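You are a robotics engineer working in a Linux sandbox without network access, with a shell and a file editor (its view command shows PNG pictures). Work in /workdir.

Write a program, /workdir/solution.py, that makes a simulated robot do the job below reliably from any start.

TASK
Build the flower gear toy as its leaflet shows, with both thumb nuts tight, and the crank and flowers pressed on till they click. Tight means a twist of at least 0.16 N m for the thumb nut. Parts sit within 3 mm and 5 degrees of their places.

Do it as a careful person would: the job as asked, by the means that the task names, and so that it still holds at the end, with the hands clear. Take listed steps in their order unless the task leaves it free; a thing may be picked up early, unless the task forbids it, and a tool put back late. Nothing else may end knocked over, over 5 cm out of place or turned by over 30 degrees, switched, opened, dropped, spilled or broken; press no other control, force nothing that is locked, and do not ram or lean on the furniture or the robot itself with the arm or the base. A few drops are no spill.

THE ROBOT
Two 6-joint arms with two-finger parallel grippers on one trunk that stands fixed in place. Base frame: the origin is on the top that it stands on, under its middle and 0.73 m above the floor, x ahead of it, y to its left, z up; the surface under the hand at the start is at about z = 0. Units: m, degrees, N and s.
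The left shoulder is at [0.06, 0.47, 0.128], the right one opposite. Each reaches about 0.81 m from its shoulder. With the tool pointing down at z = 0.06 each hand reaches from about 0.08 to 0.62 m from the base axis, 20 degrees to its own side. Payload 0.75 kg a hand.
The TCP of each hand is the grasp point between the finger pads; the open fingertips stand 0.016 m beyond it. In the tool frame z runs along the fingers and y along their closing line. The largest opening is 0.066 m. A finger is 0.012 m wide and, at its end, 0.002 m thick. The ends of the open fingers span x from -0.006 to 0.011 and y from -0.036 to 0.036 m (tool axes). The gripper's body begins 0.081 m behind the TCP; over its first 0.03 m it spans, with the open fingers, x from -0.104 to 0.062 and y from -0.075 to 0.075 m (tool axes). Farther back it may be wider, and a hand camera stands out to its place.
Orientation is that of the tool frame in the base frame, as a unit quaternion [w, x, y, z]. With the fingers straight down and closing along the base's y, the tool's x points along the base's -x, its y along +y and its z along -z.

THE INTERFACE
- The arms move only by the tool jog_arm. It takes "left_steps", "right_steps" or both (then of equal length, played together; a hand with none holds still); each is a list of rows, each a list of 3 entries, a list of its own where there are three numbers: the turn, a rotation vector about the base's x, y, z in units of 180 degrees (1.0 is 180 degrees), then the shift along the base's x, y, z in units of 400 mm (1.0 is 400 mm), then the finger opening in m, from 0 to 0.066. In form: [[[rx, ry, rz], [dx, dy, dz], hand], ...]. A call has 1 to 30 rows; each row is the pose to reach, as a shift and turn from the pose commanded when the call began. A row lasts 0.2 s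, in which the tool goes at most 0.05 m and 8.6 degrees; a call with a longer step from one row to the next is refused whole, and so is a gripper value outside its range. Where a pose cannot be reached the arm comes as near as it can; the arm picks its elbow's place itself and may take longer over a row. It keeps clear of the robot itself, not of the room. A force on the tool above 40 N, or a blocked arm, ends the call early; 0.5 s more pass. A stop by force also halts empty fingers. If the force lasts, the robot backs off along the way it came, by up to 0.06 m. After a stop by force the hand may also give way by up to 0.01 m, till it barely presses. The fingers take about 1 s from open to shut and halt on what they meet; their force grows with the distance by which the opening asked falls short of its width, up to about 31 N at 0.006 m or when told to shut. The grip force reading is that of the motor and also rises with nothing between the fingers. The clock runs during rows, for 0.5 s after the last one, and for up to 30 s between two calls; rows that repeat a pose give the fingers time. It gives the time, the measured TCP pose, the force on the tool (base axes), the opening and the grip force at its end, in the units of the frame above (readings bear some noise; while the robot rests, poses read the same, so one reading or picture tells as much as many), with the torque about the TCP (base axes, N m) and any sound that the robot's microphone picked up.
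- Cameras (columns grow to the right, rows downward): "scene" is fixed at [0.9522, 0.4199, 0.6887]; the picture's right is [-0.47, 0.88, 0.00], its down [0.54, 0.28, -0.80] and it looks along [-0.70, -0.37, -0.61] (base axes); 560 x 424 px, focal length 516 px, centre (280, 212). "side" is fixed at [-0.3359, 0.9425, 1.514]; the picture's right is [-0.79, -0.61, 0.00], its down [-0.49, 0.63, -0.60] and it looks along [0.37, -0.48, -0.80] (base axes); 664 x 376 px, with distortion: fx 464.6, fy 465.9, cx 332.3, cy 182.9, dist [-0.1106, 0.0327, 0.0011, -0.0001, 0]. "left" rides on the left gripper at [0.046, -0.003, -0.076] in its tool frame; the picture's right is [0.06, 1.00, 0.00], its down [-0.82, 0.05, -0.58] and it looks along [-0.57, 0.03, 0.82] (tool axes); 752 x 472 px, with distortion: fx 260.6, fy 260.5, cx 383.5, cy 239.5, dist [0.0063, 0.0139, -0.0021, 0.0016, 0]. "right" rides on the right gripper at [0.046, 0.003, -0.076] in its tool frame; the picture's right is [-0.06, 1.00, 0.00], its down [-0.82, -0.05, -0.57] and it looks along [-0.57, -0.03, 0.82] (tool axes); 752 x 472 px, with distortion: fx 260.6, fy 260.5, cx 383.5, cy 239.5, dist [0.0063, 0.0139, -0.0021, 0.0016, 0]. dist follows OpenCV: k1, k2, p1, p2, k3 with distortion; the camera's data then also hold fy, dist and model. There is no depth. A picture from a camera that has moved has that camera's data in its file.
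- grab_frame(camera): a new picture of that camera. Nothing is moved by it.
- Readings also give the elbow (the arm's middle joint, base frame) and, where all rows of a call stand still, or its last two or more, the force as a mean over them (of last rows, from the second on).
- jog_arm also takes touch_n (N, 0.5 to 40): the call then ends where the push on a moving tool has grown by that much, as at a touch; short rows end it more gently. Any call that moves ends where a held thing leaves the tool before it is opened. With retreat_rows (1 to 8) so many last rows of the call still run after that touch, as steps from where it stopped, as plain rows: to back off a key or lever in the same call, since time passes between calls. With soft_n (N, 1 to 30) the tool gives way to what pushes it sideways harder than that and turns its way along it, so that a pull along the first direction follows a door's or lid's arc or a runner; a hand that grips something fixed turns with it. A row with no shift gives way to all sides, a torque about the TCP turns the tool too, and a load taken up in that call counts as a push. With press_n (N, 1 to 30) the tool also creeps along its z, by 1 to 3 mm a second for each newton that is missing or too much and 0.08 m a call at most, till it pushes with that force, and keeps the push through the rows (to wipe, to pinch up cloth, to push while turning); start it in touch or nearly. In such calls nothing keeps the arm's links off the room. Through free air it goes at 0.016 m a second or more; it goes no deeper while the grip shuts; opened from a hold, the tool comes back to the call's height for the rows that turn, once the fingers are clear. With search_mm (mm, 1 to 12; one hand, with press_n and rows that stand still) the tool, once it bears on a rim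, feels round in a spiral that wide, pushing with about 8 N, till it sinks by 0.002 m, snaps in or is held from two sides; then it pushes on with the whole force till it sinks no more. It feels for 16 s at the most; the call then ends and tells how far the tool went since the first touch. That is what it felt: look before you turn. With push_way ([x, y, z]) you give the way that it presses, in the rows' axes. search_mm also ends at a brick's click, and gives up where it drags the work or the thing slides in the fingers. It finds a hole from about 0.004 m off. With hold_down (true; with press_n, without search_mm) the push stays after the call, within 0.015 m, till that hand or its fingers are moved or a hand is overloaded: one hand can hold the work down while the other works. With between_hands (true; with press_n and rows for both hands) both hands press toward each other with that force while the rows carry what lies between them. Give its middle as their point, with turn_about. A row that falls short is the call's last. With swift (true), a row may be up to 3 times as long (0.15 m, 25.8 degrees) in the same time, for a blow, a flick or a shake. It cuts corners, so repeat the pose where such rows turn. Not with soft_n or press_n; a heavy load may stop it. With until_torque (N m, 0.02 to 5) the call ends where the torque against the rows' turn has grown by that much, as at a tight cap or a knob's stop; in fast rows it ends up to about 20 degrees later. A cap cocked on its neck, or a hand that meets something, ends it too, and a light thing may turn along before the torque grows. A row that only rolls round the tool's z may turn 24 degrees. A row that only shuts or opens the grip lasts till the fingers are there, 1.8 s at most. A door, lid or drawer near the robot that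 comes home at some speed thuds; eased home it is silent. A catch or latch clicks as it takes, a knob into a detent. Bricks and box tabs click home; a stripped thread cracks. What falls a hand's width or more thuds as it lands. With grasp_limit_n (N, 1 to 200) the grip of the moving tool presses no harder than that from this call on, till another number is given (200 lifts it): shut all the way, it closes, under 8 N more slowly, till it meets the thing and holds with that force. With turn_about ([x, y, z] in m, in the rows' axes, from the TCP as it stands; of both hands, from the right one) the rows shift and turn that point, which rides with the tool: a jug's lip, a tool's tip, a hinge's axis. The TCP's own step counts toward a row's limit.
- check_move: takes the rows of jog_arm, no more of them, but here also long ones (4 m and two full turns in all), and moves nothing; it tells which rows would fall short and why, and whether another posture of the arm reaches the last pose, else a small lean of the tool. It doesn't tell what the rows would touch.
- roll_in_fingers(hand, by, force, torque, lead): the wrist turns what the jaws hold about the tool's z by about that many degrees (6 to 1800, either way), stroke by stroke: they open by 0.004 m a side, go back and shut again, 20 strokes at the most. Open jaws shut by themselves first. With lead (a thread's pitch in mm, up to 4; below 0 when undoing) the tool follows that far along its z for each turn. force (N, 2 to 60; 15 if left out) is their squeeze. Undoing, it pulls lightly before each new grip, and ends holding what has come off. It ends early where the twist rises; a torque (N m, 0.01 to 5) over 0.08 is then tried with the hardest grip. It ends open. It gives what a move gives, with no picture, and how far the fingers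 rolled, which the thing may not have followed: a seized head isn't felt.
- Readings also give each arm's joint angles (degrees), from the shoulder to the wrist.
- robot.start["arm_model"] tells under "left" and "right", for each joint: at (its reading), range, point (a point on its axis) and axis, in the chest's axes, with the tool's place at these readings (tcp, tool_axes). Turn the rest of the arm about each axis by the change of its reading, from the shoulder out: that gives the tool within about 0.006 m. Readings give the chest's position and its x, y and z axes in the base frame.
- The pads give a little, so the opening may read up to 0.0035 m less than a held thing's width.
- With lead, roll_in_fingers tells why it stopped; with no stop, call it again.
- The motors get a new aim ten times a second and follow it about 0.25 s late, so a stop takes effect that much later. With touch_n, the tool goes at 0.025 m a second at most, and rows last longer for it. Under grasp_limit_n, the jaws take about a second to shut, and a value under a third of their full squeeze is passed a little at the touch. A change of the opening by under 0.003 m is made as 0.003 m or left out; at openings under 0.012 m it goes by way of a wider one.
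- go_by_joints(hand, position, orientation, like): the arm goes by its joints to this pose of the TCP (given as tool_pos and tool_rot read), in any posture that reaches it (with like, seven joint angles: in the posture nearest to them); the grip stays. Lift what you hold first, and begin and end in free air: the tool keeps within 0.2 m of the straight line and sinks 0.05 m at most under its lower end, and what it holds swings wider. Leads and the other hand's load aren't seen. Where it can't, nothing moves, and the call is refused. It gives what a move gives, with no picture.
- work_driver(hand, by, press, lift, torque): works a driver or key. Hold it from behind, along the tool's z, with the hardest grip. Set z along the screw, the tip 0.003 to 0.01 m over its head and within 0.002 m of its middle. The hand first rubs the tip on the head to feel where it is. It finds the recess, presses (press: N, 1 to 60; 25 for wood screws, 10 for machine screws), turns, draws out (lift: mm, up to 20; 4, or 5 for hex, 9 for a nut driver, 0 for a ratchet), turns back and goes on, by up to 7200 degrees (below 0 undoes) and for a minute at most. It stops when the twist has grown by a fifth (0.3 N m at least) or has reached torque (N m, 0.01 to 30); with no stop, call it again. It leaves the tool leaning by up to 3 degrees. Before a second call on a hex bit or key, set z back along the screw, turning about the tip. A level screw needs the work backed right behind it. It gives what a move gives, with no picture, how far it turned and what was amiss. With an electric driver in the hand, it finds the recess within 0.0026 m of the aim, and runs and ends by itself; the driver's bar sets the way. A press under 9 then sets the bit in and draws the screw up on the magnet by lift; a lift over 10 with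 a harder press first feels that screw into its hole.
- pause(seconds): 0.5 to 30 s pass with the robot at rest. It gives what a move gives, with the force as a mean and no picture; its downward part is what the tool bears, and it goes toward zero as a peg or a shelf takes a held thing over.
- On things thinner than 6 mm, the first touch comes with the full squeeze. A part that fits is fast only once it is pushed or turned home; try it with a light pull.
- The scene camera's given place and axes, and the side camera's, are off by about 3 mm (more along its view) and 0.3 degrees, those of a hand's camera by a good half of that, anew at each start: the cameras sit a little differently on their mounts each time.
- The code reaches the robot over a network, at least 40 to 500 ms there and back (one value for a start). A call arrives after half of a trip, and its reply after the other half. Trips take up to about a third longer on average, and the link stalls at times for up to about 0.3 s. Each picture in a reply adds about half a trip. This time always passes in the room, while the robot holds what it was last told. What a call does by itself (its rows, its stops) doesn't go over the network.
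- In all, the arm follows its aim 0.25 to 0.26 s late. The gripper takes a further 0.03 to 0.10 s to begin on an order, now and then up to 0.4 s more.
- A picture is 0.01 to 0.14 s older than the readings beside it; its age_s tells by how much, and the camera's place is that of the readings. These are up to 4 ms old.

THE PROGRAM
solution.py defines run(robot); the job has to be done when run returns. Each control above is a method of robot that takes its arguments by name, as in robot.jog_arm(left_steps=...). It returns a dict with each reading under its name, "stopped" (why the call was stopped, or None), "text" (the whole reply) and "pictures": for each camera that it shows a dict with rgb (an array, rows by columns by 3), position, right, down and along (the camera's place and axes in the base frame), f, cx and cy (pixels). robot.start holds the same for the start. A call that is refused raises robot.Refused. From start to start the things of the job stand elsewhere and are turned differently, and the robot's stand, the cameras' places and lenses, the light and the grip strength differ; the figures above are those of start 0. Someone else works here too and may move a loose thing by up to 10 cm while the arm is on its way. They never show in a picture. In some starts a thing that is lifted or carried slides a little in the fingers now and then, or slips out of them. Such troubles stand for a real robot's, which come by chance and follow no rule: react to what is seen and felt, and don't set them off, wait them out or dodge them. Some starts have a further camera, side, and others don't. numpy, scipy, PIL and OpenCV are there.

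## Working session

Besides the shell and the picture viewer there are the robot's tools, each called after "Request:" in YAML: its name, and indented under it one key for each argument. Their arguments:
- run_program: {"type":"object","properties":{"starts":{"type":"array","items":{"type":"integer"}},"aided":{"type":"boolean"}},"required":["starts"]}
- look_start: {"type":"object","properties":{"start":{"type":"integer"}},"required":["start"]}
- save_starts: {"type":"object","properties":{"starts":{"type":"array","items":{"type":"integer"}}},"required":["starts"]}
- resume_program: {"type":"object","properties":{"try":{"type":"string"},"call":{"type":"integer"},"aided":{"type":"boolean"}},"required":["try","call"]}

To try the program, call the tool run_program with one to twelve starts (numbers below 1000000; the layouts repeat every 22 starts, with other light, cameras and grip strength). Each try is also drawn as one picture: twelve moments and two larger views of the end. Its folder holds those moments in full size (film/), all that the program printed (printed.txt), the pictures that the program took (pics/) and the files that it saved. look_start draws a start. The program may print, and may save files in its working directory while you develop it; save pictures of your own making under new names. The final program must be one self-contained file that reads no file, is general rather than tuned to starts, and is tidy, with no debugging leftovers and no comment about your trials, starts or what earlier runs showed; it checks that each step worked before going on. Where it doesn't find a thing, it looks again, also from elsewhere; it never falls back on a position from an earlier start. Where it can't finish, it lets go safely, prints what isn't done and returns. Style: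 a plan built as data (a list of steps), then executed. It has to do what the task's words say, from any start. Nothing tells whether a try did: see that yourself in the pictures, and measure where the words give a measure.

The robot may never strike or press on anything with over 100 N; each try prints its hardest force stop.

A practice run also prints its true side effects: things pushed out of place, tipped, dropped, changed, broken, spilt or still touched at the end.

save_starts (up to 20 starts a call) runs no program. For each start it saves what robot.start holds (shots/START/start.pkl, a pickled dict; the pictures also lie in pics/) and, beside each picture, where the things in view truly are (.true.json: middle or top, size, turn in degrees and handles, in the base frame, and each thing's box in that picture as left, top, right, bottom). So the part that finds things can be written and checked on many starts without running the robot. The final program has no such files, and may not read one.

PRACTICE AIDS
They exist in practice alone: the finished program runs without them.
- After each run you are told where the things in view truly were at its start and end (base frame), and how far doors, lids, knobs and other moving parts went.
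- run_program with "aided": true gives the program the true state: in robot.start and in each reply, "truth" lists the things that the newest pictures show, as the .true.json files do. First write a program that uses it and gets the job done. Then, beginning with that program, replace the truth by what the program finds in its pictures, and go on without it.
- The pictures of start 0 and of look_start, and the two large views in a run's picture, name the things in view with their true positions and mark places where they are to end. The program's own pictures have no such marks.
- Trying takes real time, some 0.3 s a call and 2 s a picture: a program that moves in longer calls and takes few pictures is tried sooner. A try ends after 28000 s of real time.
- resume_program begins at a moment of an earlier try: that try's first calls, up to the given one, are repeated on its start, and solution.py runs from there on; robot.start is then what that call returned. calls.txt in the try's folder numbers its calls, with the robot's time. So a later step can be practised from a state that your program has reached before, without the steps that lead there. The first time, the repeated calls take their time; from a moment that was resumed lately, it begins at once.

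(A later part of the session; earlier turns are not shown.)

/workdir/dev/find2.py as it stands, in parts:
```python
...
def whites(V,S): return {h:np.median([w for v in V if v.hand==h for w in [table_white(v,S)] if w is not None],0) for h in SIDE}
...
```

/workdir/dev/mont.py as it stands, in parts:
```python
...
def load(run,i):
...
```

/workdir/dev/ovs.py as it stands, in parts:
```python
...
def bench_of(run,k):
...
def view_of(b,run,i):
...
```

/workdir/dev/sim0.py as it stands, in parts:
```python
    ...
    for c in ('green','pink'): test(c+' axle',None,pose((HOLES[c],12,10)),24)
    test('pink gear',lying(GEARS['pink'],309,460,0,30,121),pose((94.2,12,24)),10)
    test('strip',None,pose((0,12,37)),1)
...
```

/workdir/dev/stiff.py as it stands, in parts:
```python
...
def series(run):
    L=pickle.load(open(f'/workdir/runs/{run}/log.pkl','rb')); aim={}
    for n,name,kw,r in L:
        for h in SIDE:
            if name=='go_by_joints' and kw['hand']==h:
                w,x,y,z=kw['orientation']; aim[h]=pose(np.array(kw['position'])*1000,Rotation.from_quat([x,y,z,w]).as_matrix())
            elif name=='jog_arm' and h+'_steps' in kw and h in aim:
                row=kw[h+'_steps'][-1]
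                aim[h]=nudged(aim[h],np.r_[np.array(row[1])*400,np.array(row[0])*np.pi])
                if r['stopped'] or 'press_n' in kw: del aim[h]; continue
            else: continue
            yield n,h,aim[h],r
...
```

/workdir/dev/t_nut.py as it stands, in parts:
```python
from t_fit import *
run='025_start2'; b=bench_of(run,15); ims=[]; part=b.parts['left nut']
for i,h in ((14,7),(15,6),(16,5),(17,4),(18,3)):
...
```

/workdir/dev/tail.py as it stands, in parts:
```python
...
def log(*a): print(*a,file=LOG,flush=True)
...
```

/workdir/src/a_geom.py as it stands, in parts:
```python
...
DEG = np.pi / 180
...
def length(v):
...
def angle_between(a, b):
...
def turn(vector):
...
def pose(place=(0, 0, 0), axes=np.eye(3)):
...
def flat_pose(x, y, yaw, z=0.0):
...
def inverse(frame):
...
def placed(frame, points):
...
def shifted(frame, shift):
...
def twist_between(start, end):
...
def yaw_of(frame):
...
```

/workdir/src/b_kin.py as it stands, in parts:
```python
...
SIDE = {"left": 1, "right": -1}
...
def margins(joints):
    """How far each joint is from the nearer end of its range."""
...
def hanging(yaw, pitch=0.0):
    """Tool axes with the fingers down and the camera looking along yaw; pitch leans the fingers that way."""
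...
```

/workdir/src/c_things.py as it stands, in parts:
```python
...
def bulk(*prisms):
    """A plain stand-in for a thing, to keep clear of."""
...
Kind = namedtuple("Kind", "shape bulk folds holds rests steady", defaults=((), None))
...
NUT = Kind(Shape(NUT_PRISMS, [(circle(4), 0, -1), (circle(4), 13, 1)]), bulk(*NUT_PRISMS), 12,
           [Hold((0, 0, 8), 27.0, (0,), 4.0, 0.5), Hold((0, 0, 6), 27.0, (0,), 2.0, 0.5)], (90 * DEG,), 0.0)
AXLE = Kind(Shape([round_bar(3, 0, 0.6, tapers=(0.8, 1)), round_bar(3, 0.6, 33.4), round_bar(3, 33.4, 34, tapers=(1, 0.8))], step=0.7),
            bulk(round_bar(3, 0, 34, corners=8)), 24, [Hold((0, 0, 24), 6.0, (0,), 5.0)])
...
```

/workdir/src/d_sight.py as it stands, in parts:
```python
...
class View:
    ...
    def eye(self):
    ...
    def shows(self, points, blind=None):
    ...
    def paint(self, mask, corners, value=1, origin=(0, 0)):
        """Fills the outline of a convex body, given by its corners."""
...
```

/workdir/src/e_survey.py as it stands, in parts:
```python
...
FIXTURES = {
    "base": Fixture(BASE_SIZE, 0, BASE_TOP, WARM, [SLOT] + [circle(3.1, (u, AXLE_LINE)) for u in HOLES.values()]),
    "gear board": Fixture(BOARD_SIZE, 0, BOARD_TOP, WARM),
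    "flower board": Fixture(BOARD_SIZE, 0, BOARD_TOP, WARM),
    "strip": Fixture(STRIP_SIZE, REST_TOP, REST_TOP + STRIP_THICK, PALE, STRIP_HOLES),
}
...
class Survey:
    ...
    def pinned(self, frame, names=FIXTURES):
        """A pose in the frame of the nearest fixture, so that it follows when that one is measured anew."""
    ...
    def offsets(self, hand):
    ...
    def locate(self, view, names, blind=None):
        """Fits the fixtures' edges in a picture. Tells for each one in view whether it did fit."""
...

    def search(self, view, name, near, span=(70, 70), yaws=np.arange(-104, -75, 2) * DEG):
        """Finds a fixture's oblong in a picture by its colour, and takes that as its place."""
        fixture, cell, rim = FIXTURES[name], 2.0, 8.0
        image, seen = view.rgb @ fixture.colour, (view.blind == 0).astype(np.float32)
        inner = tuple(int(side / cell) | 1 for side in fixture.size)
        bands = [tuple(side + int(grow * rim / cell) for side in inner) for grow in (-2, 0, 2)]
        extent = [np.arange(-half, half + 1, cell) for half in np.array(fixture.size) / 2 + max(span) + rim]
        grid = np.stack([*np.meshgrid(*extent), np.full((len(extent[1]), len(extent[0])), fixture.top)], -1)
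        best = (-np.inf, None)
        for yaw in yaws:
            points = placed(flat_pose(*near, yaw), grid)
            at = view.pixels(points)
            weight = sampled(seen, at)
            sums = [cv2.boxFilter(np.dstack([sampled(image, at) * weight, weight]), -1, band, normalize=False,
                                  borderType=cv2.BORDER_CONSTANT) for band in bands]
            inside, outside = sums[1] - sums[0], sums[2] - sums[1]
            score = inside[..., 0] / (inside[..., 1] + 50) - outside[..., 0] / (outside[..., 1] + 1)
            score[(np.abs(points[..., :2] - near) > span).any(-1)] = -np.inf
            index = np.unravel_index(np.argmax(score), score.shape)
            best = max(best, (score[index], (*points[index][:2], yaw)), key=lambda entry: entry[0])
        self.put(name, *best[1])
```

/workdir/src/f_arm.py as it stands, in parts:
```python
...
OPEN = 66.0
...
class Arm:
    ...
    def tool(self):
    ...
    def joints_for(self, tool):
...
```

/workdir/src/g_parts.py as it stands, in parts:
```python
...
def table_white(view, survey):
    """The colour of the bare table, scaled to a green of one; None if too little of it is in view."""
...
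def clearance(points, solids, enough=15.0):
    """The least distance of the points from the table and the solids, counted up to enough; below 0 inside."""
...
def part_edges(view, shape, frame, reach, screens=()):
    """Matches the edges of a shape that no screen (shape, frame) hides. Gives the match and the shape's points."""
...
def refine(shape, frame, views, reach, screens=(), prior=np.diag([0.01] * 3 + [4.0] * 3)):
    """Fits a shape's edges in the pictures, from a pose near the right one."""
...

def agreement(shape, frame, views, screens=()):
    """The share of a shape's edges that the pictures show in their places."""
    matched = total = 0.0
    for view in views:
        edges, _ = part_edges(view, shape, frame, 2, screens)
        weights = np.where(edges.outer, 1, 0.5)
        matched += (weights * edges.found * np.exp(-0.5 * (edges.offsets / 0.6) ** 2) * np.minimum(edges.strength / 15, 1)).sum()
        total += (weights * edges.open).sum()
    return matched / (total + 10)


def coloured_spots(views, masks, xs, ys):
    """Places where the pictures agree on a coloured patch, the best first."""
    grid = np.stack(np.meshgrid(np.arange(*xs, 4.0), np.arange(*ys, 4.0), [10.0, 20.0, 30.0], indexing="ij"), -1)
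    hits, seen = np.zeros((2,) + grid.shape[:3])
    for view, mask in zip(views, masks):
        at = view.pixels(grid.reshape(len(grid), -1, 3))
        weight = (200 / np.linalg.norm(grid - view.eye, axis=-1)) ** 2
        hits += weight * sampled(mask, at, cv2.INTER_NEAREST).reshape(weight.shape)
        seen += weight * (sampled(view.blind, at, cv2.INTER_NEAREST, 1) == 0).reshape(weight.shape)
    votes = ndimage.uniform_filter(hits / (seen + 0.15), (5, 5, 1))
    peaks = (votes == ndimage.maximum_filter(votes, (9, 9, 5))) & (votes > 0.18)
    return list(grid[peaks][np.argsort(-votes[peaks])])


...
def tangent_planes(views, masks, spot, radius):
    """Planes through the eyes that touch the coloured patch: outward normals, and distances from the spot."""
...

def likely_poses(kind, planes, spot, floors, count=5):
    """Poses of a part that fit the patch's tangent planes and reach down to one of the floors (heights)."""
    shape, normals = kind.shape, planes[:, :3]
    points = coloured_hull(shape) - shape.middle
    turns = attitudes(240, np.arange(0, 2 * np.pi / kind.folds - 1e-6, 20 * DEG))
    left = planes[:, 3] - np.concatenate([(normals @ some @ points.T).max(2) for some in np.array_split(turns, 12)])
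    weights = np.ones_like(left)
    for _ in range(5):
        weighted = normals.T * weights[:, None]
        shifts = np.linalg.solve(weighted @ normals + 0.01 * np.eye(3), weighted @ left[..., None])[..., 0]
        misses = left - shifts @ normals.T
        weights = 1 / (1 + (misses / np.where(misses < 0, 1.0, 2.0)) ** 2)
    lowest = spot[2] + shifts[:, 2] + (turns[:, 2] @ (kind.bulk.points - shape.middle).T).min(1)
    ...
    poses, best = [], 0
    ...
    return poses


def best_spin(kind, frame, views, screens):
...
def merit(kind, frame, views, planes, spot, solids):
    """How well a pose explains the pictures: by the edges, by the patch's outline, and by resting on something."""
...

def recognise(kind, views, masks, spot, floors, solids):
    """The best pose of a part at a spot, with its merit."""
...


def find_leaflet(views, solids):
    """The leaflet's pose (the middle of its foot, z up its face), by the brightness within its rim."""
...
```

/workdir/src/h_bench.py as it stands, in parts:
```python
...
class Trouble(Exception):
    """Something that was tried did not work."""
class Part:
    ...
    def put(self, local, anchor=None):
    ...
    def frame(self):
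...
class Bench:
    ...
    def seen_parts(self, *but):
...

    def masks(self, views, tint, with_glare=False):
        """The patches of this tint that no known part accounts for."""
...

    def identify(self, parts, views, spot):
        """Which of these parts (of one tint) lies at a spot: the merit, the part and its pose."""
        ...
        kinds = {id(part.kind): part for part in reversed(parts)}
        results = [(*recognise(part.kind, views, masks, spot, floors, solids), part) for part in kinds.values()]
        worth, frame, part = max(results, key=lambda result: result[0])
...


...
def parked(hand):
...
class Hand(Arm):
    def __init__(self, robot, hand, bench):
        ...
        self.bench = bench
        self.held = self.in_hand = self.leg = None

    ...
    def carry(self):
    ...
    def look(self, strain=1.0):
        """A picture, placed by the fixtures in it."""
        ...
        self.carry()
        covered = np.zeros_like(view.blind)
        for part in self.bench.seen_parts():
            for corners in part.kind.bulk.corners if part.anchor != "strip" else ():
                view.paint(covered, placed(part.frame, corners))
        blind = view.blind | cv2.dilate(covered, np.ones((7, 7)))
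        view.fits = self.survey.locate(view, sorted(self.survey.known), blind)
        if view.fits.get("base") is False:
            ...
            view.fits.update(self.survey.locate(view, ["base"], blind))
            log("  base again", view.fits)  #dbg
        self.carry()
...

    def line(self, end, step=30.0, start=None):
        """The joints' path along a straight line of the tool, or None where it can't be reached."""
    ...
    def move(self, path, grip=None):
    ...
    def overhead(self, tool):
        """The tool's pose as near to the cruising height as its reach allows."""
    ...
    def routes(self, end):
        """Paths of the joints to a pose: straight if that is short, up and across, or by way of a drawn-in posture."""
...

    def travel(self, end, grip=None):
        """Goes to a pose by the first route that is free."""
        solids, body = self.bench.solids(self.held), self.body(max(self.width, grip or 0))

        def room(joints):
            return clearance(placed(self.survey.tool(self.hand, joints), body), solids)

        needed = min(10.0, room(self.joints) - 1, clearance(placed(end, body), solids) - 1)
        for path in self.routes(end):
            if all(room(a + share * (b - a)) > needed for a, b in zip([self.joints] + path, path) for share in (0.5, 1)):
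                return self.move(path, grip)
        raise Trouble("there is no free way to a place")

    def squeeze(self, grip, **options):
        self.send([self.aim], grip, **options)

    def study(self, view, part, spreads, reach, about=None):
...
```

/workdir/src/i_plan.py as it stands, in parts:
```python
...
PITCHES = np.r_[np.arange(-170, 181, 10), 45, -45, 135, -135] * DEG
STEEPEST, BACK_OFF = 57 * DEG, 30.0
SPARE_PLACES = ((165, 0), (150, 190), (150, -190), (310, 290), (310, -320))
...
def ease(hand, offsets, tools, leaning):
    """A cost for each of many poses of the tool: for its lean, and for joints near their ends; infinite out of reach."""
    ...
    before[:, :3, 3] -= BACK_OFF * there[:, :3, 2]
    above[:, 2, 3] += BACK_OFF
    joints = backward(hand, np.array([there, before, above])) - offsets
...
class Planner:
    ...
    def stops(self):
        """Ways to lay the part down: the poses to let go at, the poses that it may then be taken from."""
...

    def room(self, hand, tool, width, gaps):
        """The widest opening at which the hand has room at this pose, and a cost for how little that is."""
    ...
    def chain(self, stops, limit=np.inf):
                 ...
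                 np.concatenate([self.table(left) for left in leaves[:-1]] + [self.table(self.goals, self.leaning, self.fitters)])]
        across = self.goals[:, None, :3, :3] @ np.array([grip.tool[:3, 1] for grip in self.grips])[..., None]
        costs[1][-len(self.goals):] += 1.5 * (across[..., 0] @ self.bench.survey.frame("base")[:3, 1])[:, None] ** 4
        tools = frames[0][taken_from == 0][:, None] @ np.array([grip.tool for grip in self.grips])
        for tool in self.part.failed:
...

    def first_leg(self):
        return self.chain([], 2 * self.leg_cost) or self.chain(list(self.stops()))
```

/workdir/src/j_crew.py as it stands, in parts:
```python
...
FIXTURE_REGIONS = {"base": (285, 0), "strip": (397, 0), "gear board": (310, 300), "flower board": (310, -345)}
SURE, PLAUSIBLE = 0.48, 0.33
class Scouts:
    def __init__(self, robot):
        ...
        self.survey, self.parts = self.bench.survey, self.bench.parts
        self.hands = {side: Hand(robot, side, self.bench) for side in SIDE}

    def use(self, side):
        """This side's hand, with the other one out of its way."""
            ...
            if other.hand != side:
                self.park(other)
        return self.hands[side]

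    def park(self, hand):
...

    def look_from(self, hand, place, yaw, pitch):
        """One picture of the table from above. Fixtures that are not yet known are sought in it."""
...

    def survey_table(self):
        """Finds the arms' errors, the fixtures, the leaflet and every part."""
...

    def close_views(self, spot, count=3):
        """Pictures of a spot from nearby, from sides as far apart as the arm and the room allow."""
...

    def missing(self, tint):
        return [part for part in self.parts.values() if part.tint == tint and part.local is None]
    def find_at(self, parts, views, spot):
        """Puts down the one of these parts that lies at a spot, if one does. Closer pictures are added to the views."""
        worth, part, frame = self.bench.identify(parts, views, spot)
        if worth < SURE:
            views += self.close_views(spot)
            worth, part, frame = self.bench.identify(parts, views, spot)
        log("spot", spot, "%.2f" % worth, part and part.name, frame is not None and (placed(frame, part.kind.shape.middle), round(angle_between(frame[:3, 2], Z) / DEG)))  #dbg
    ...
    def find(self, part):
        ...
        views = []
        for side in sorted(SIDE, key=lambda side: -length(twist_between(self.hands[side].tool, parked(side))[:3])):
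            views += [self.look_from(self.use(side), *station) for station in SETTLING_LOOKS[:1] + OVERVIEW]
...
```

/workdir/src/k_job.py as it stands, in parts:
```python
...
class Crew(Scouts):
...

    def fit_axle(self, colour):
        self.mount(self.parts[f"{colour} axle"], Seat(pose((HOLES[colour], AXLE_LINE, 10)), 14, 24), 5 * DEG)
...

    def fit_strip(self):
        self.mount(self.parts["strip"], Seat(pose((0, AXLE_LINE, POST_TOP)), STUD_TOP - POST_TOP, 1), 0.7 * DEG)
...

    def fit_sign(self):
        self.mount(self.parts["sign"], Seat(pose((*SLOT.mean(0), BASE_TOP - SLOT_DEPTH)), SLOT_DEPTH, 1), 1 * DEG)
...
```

```bash
cd /workdir/dev; cat > t1.py <<'E'
from ovs import *
import glob,re,collections
run='031_start47'; b=bench_of(run,10); L=pickle.load(open(f'/workdir/runs/{run}/log.pkl','rb'))
r=[x for x in L if x[0]<=230][-1][3]
class R: start=r
h=Hand(R,'left',b); part=b.parts['pink gear']; h.held=part; h.in_hand=inverse(h.tool)@shifted(part.frame,22*Z); h.carry()
end=pose((306.14,-54.84,24+42),part.frame[:3,:3])@inverse(h.in_hand)
print(h.tool[:3,3],h.joints/DEG,end[:3,3],h.joints_for(end)/DEG, margins(h.joints_for(end))/DEG)
ab=h.overhead(end); print(ab[:3,3],h.overhead(h.tool)[:3,3],h.line(h.overhead(h.tool)) is None,h.line(end,start=ab) is None)
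solids, body = b.solids(h.held), h.body(h.width)
room=lambda j: clearance(placed(h.survey.tool('left',j),body),solids)
print(room(h.joints),clearance(placed(end,body),solids))
for p in h.routes(end): print(np.round([room(j) for j in p]))
c=collections.Counter()
for f in glob.glob('/workdir/runs/031*/log.txt'):
    ls=open(f).read().split('\n')
    for i,l in enumerate(ls):
        if l.startswith('STEP'): st=l.split()[2]
        if l.startswith(' leg') and st in('fit_axle','fit_sign','fit_strip'): c[st,re.sub(r'look \d+|[\d.]+$','',ls[i+1])]+=1
        if l.startswith('  peck'):
            k=i-1 if 'look' in ls[i-1] else i-2
            c['peck',"'base': True" in ls[k]]+=1
        if 'base again' in l: c['again',st,l]+=1
for k in c: print(k,c[k])
E
python3 t1.py
```

```text
[275.43 455.97  66.31] [  3.9  -17.72 141.31  -0.9   57.3    5.09] [307.1  -53.98  92.94] [ 64.65  58.08  21.36  -0.65 101.53  65.88] [105.35   8.92   9.36 164.35  19.47 102.12]
[297.37 -33.34 150.  ] [275.43 455.97 150.  ] False False
15.0 15.0
[15. 15. 15. 15. 15. 15. 15. 15. 15. 15. 15. 15. 15. 15. 15. 15. 15. 15. 15. 15. 15. 15. 15.]
[15. 15. 15. 15. 15. 15. 15. 15. 15. 15. 15. 15. 15. 15. 15. 15. 15. 15. 15. 15. 15. 15. 15. 15. 15.]
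[15. 15. 15. 15. 15. 15. 15. 15. 15. 15. 15. 15. 15. 15. 15. 15. 15. 15. 15. 15. 15. 15. 15.]
[15. 15. 15. 15. 15. 15. 15. 15. 15. 15. 15. 15. 15. 15. 15. 15. 15. 15. 15. 15. 15. 15. 15. 15. 15.]
[15. 15. 15. 15. 15. 15. 15. 15. 15. 15. 15. 15. 15. 15. 15. 15. 15. 15. 15. 15. 15. 15. 15. 15. 15. 15. 15. 15. 15. 15. 15. 15. 15. 15. 15. 15. 15.]
('fit_axle', "   {'gear b': True} ") 12
('peck', True) 239
('fit_axle', "   {'base': True, 'gear b': True} ") 6
('fit_axle', "   {'base': True, 'strip': True} ") 3
('fit_axle', "   {'flower': False, 'base': True, 'gear b': True, 'strip': True} ") 1
('fit_strip', "   {'gear b': False, 'base': True, 'strip': True} ") 4
('again', 'start_nut', "  base again {'base': True, 'gear board': True}") 1
('again', 'start_nut', "  base again {'strip': False, 'base': True, 'flower board': True}") 1
('fit_axle', '   {} -') 2
('fit_axle', "   {'base': True, 'gear b': True, 'strip': True} ") 5
('again', 'fit_cap', "  base again {'base': True, 'flower board': True}") 2
('again', 'fit_cap', "  base again {'base': True, 'gear board': True}") 1
('fit_sign', "   {'flower': True} ") 3
('fit_strip', "   {'base': True, 'gear b': True, 'strip': True} ") 1
('again', 'tighten_nut', "  base again {'base': True, 'gear board': True}") 1
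('fit_axle', "   {'gear b': False, 'flower': True, 'base': True} ") 1
('fit_sign', "  base again {'base': True, 'flower board': True}") 1
('again', 'fit_sign', "  base again {'base': True, 'flower board': True}") 1
('fit_strip', "   {'flower': False, 'strip': True, 'base': True} ") 1
('again', 'fit_cap', "  base again {'base': False, 'flower board': True}") 1
('again', 'start_nut', "  base again {'base': True, 'flower board': True}") 1
```

```bash
cd /workdir; python3 - <<'E'
def sub(p,pairs):
    s=open(p).read()
    for a,b in pairs:
        assert s.count(a)==1,(p,a,s.count(a))
        s=s.replace(a,b)
    open(p,'w').write(s)
s=open('src/g_parts.py').read()
old=s[s.index("def agreement("):s.index("def coloured_spots(")]
old2=s[s.index("def recognise("):s.index("def find_leaflet(")]
sub('src/g_parts.py',[(old,'''def support(shape, frame, views, screens=()):
    """How much of a shape's edges the pictures show in their places, and how much they should."""
    matched = total = 0.0
    for view in views:
        edges, _ = part_edges(view, shape, frame, 2, screens)
        weights = np.where(edges.outer, 1, 0.5)
        matched += (weights * edges.found * np.exp(-0.5 * (edges.offsets / 0.6) ** 2) * np.minimum(edges.strength / 15, 1)).sum()
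        total += (weights * edges.open).sum()
    return np.array([matched, total])


def agreement(shape, frame, views, screens=()):
    matched, total = support(shape, frame, views, screens)
    return matched / (total + 10)


'''),(old2,'''def recognise(kind, views, masks, spot, floors, solids, thorough):
    """The best pose of a part at a spot, with its merit."""
    planes = tangent_planes(views, masks, spot, kind.shape.radius)
    if len(planes) < 10:
        return 0.0, None
    results = []
    for frame in likely_poses(kind, planes, spot, floors, 20 if thorough else 5):
        frame = refine(kind.shape, best_spin(kind, frame, views[:2], solids), views[:3], 7 if thorough else 4, solids)
        frame = refine(kind.shape, best_spin(kind, frame, views[:2], solids), views, 3, solids)
        results.append((merit(kind, frame, views, planes, spot, solids), frame))
    worth, frame = max(results, key=lambda result: result[0])
    if kind is NUT:
        twins = frame, refine(NUT.shape, frame @ NUT_FLIP, views, 2, solids)
        log("   twins", [(round(angle_between(twin[:3, 2], Z) / DEG), support(NUT.shape, twin, views, solids)) for twin in twins])  #dbg
        frame = max(twins, key=lambda twin: support(NUT.shape, twin, views, solids) @ (1, -0.35))
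    return worth, frame


'''),("def likely_poses(kind, planes, spot, floors, count=5):","def likely_poses(kind, planes, spot, floors, count):")])
sub('src/c_things.py',[("AXLE = Kind(","NUT_FLIP = pose((0, 0, 16), turn(X * np.pi))\nAXLE = Kind(")])
sub('src/h_bench.py',[("def identify(self, parts, views, spot):","def identify(self, parts, views, spot, thorough=False):"),("spot, floors, solids), part)","spot, floors, solids, thorough), part)")])
E
cd dev; cat > t1.py <<'E'
from ovs import *
import g_parts,re,glob
g_parts.log=print
for run in sorted(glob.glob('/workdir/runs/031*')):
    run=run.split('/')[-1]; b=bench_of(run,1); L=open(f'/workdir/runs/{run}/log.txt').read().split('STEP 1 ')[0]
    n=int(re.findall(r'look (\d+)',L)[-1]); views=[view_of(b,run,i) for i in range(4,n+1) if load(run,i)['read'][load(run,i)['cam']+'_width']>0.06]
    for m in re.findall(r'spot \[(.*?)\] .* nut (.*)',L):
        spot=np.array([float(x) for x in m[0].split()]); print(run,m)
        for p in ('left nut','right nut'): b.parts[p].put(None)
        for th in (False,True):
            w,p,F=b.identify([b.parts['left nut']],views,spot,th); print('   ',round(w,2),round(angle_between(F[:3,2],Z)/DEG))
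E
python3 t1.py
```

```text
031_start44 ('186. -18.  10.', '(array([183.3 , -14.52,   6.7 ]), 1)')
   twins [(0, array([474.81, 556.5 ])), (180, array([442.79, 697.5 ]))]
    0.76 0
   twins [(0, array([473.38, 556.5 ])), (180, array([445.45, 698.  ]))]
    0.75 0
031_start44 (' 190. -322.   20.', '(array([ 192.11, -324.54,   12.45]), 90)')
   twins [(90, array([209.2, 302. ])), (90, array([189.01, 337.  ]))]
    0.55 90
   twins [(92, array([187.34, 307.5 ])), (86, array([167.5, 327.5]))]
    0.48 92
031_start45 ('182. -26.  10.', '(array([180.18, -23.97,   6.76]), 1)')
   twins [(0, array([484.68, 560.5 ])), (180, array([454.76, 701.  ]))]
    0.75 0
   twins [(0, array([483.8, 560.5])), (180, array([453.99, 700.  ]))]
    0.75 0
031_start45 (' 290. -266.   30.', '(array([ 288.74, -267.22,   23.79]), 1)')
   twins [(1, array([473.65, 557.  ])), (178, array([443.14, 698.  ]))]
    0.71 1
   twins [(1, array([474.04, 557.  ])), (178, array([444.01, 697.  ]))]
    0.71 1
031_start47 (' 174. -146.   10.', '(array([ 174.25, -147.97,    6.52]), 1)')
   twins [(0, array([435.13, 562.  ])), (180, array([404.69, 703.  ]))]
    0.68 0
   twins [(0, array([440.26, 566.  ])), (180, array([406.35, 704.5 ]))]
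    0.68 0
031_start47 (' 318. -246.   30.', '(array([ 316.79, -247.88,   23.51]), 2)')
   twins [(2, array([450.26, 560.5 ])), (178, array([423.54, 699.  ]))]
    0.68 2
   twins [(2, array([450.19, 560.5 ])), (178, array([424.23, 699.  ]))]
    0.68 2
031_start48 (' 274. -326.   30.', '(array([ 274.95, -328.57,   23.63]), 2)')
   twins [(0, array([404.33, 512.  ])), (180, array([380.06, 643.5 ]))]
    0.65 0
   twins [(0, array([411.99, 519.  ])), (180, array([385.87, 651.  ]))]
    0.66 0
031_start48 (' 246. -202.   20.', '(array([ 247.92, -200.62,   10.7 ]), 8)')
   twins [(78, array([168.94, 512.5 ])), (102, array([151.89, 532.5 ]))]
    0.24 78
   twins [(42, array([305.09, 477.  ])), (139, array([366.22, 609.5 ]))]
    0.44 139
031_start49 (' 226. -338.   30.', '(array([ 226.52, -338.29,   23.57]), 1)')
   twins [(1, array([455.88, 541.5 ])), (179, array([432.11, 678.  ]))]
    0.73 1
   twins [(1, array([456.6, 542. ])), (179, array([432.79, 678.  ]))]
    0.73 1
031_start49 (' 186. -246.   10.', '(array([ 185.11, -249.29,    6.7 ]), 1)')
   twins [(1, array([347.69, 417.  ])), (179, array([326.19, 521.  ]))]
    0.7 1
   twins [(1, array([350.27, 416.5 ])), (179, array([325.9, 522.5]))]
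    0.71 1
031_start50 (' 182. -118.   10.', '(array([ 183.32, -116.65,    7.03]), 1)')
   twins [(2, array([417.98, 556.  ])), (178, array([385. , 693.5]))]
    0.67 2
   twins [(2, array([416.94, 554.  ])), (178, array([387.82, 691.5 ]))]
    0.67 2
031_start50 (' 366. -470.   10.', '(array([ 363.48, -468.09,   11.77]), 46)')
   twins [(47, array([305.79, 451.5 ])), (133, array([307.88, 580.  ]))]
    0.49 47
   twins [(61, array([203.7, 407.5])), (119, array([209.72, 486.  ]))]
    0.35 61
```

```bash
cd /workdir; cat > dev/ed.py <<'E'
def sub(p,pairs):
    p='/workdir/src/'+p; s=open(p).read()
    for a,b in pairs:
        if isinstance(a,tuple):
            i=s.index(a[0]); j=s.index(a[1],i+1) if a[1] else len(s); s=s[:i]+b+s[j:]
        else:
            assert s.count(a)==1,(p,a,s.count(a)); s=s.replace(a,b)
    open(p,'w').write(s)
E
cd dev; python3 - <<'E'
from ed import sub
sub('g_parts.py',[(('''    for frame in likely_poses(kind''','''    worth, frame = max(results'''),'''    for guess in likely_poses(kind, planes, spot, floors, 20 if thorough else 5):
        for reach in (4, 7) if thorough else (4,):
            frame = refine(kind.shape, best_spin(kind, guess, views[:2], solids), views[:3], reach, solids)
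            frame = refine(kind.shape, best_spin(kind, frame, views[:2], solids), views, 3, solids)
            results.append((merit(kind, frame, views, planes, spot, solids), frame))
'''),('''        log("   twins", [(round(angle_between(twin[:3, 2], Z) / DEG), support(NUT.shape, twin, views, solids)) for twin in twins])  #dbg
''','')])

sub('h_bench.py',[('''        self.held = self.in_hand = self.leg = None''','''        self.held = self.in_hand = self.leg = self.seat = None'''),
(('''    def travel(self''','''    def squeeze(self'''),'''    def travel(self, end, grip=None):
        """Goes to a pose by the first route that is free. The grip changes only in an empty hand."""
        grip = None if self.held else grip
        solids, body = self.bench.solids(self.held), self.body(max(self.width, grip or 0))

        def room(joints):
            return clearance(placed(self.survey.tool(self.hand, joints), body), solids)

        at_ends = min(room(self.joints), clearance(placed(end, body), solids)) - 1
        for needed in (min(at_ends, 10.0), min(at_ends, 3.0)):
            for path in self.routes(end):
                if all(room(a + share * (b - a)) > needed for a, b in zip([self.joints] + path, path) for share in (0.5, 1)):
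                    return self.move(path, grip)
        raise Trouble("there is no free way to a place")

''')])

sub('i_plan.py',[("STEEPEST, BACK_OFF = 57 * DEG, 30.0","STEEPEST, BACK_OFF, HOVER = 57 * DEG, 30.0, 45.0"),("above[:, 2, 3] += BACK_OFF","above[:, 2, 3] += HOVER"),
('''        across = self.goals[:, None, :3, :3] @ np.array([grip.tool[:3, 1] for grip in self.grips])[..., None]
        costs[1][-len(self.goals):] += 1.5 * (across[..., 0] @ self.bench.survey.frame("base")[:3, 1])[:, None] ** 4
''','''        costs[1][-len(self.goals):] += self.poor_sight()[:, None]
'''),
('''    def room(self, hand''','''    def poor_sight(self):
        """The costs by goal and grip for fingers that hide the base's ends or, leaning back, the part."""
        axes = self.goals[:, None, :3, :3] @ np.array([grip.tool[:3, :3] for grip in self.grips])
        return 1.5 * (axes[..., 1] @ self.bench.survey.frame("base")[:3, 1]) ** 4 + 4 * np.maximum(axes[..., 2, 0], 0)

    def room(self, hand'''),
('''    def first_leg(self):''','''    def way_down(self, hand, grip):
        """Where a hand can lay down what it holds by this grip, and its opening there; None if nowhere."""
        frames = np.array([frame for left, _ in self.stops() for frame in left]).reshape(-1, 4, 4)
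        costs = ease(hand, self.bench.survey.offsets(hand), frames @ grip.tool, 1.0)
        for index in np.argsort(costs)[:np.isfinite(costs).sum()]:
            opening, cost = self.room(hand, frames[index] @ grip.tool, grip.hold.width, (4.0, 2.5))
            if cost < 3:
                return frames[index], opening
        return None

    def first_leg(self):''')])

sub('j_crew.py',[(('''    def look_from(self''','''    def survey_table('''),'''    def seek_fixture(self, view, name, near, span, yaws):
        """Seeks a fixture in a picture. Where the find does not fit, all stays as it was."""
        kept = self.survey.state.copy(), self.survey.cover.copy(), set(self.survey.known)
        self.survey.search(view, name, near, span, yaws)
        view.fits = self.survey.locate(view, sorted(self.survey.known), self.bench.covered(view))
        log("found", name, view.fits.get(name), self.survey.state[self.survey.slots[name]])  #dbg
        if not view.fits.get(name):
            self.survey.state, self.survey.cover, self.survey.known = kept

    def look_from(self, hand, place, yaw, pitch):
        """One picture of the table from above. Fixtures that are not yet known, or have been moved, are sought in it."""
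        side = SIDE[hand.hand]
        hand.travel(pose(np.multiply(place, (1, side, 1)), hanging(side * yaw * DEG, pitch * DEG)), OPEN)
        view = hand.look()
        for name, near in FIXTURE_REGIONS.items():
            known = name in self.survey.known
            frame = self.survey.frame(name) if known else flat_pose(*near, -90 * DEG)
            shown = view.shows(placed(frame, FIXTURES[name].points)).mean()
            wanted = not view.fits.get(name) and (known or not self.bench.seen_parts())
            if wanted and shown > (0.4 if name in ("base", "strip") else 0.7) and abs(view.eye[1] - frame[1, 3]) < 160:
                span, swing = (110, 30) if known else (70, 14)
                self.seek_fixture(view, name, frame[:2, 3], span, yaw_of(frame) + np.arange(-swing, swing + 1, 2) * DEG)
        view.pin = self.survey.pinned(view.pose)
        white = table_white(view, self.survey)
        if white is not None:
            self.bench.whites[hand.hand].append(white)
        return view

'''),
(('''    def close_views(self''','''        for yaw in yaws:'''),'''    def close_views(self, spot, count=3, yaws=np.arange(0, 360, 20) * DEG):
        """Pictures of a spot from nearby, from sides as far apart as the arm and the room allow."""
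        side = "left" if spot[1] > 0 else "right"
        hand, tools = self.use(self.busy if abs(spot[1]) < 100 else side), []
'''),
('''        self.hands = {side: Hand(robot, side, self.bench) for side in SIDE}
''','''        self.hands = {side: Hand(robot, side, self.bench) for side in SIDE}
        self.busy = "left"
'''),
('''                self.park(other)
''','''                self.park(other)
        self.busy = side
'''),
('''            worth, part, frame = self.bench.identify(parts, views, spot)
        log(''','''            worth, part, frame = self.bench.identify(parts, views, spot)
        if worth < SURE:
            worth, part, frame = self.bench.identify(parts, views, spot, thorough=True)
        log('''),
('''    def missing(self, tint):''','''    def inspect(self, part, guesses, *details):
        """The part's pose by close pictures, starting from each of these guesses, and how well they agree with it."""
        views, screens = self.close_views(part.middle, 2, *details), self.bench.near(part.middle, 50, part)
        frames = [refine(part.kind.shape, best_spin(part.kind, part.frame @ guess, views, screens), views, 5, screens)
                  for guess in guesses]
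        return max(((frame, agreement(part.kind.shape, frame, views, screens)) for frame in frames), key=lambda result: result[1])

    def missing(self, tint):'''),
('''for side in sorted(SIDE, key=lambda side: -length(twist_between(self.hands[side].tool, parked(side))[:3])):''','''for side in sorted(SIDE, key=lambda side: side != self.busy):''')])

sub('e_survey.py',[("def search(self, view, name, near, span=(70, 70), yaws=np.arange(-104, -75, 2) * DEG):","def search(self, view, name, near, span, yaws):"),("+ max(span) + rim","+ span + rim")])
sub('h_bench.py',[('''        covered = np.zeros_like(view.blind)
        for part in self.bench.seen_parts():
            for corners in part.kind.bulk.corners if part.anchor != "strip" else ():
                view.paint(covered, placed(part.frame, corners))
        blind = view.blind | cv2.dilate(covered, np.ones((7, 7)))
''','''        blind = self.bench.covered(view)
'''),
('''    def masks(self, views''','''    def covered(self, view):
        """Where the fingers or the parts hide the fixtures in a picture."""
        hidden = np.zeros_like(view.blind)
        for part in self.seen_parts():
            for corners in part.kind.bulk.corners if part.anchor != "strip" else ():
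                view.paint(hidden, placed(part.frame, corners))
        return view.blind | cv2.dilate(hidden, np.ones((7, 7)))

    def masks(self, views''')])
E
```

```text
(no output)
```

```bash
cd /workdir; ls; wc -l src/*; df -h /workdir | tail -1; ls runs | tail -20
```

```text
dev
pics
runs
shots
solution.py
src
start0
tmp
      0 src/__pycache__
    178 src/a_geom.py
    115 src/b_kin.py
     91 src/c_things.py
    120 src/d_sight.py
    224 src/e_survey.py
    132 src/f_arm.py
    237 src/g_parts.py
    216 src/h_bench.py
    173 src/i_plan.py
    154 src/j_crew.py
    352 src/k_job.py
   1992 total
/dev/vda        252G  3.6G   78G   5% /
017_start2
018_start2
019_start2
020_start2
021_start2
022_start2
023_start2
024_start2
025_start2
026_start2
027_start2
028_start2
029_start2
030_start2
031_start44
031_start45
031_start47
031_start48
031_start49
031_start50wc: src/__pycache__: Is a directory
```

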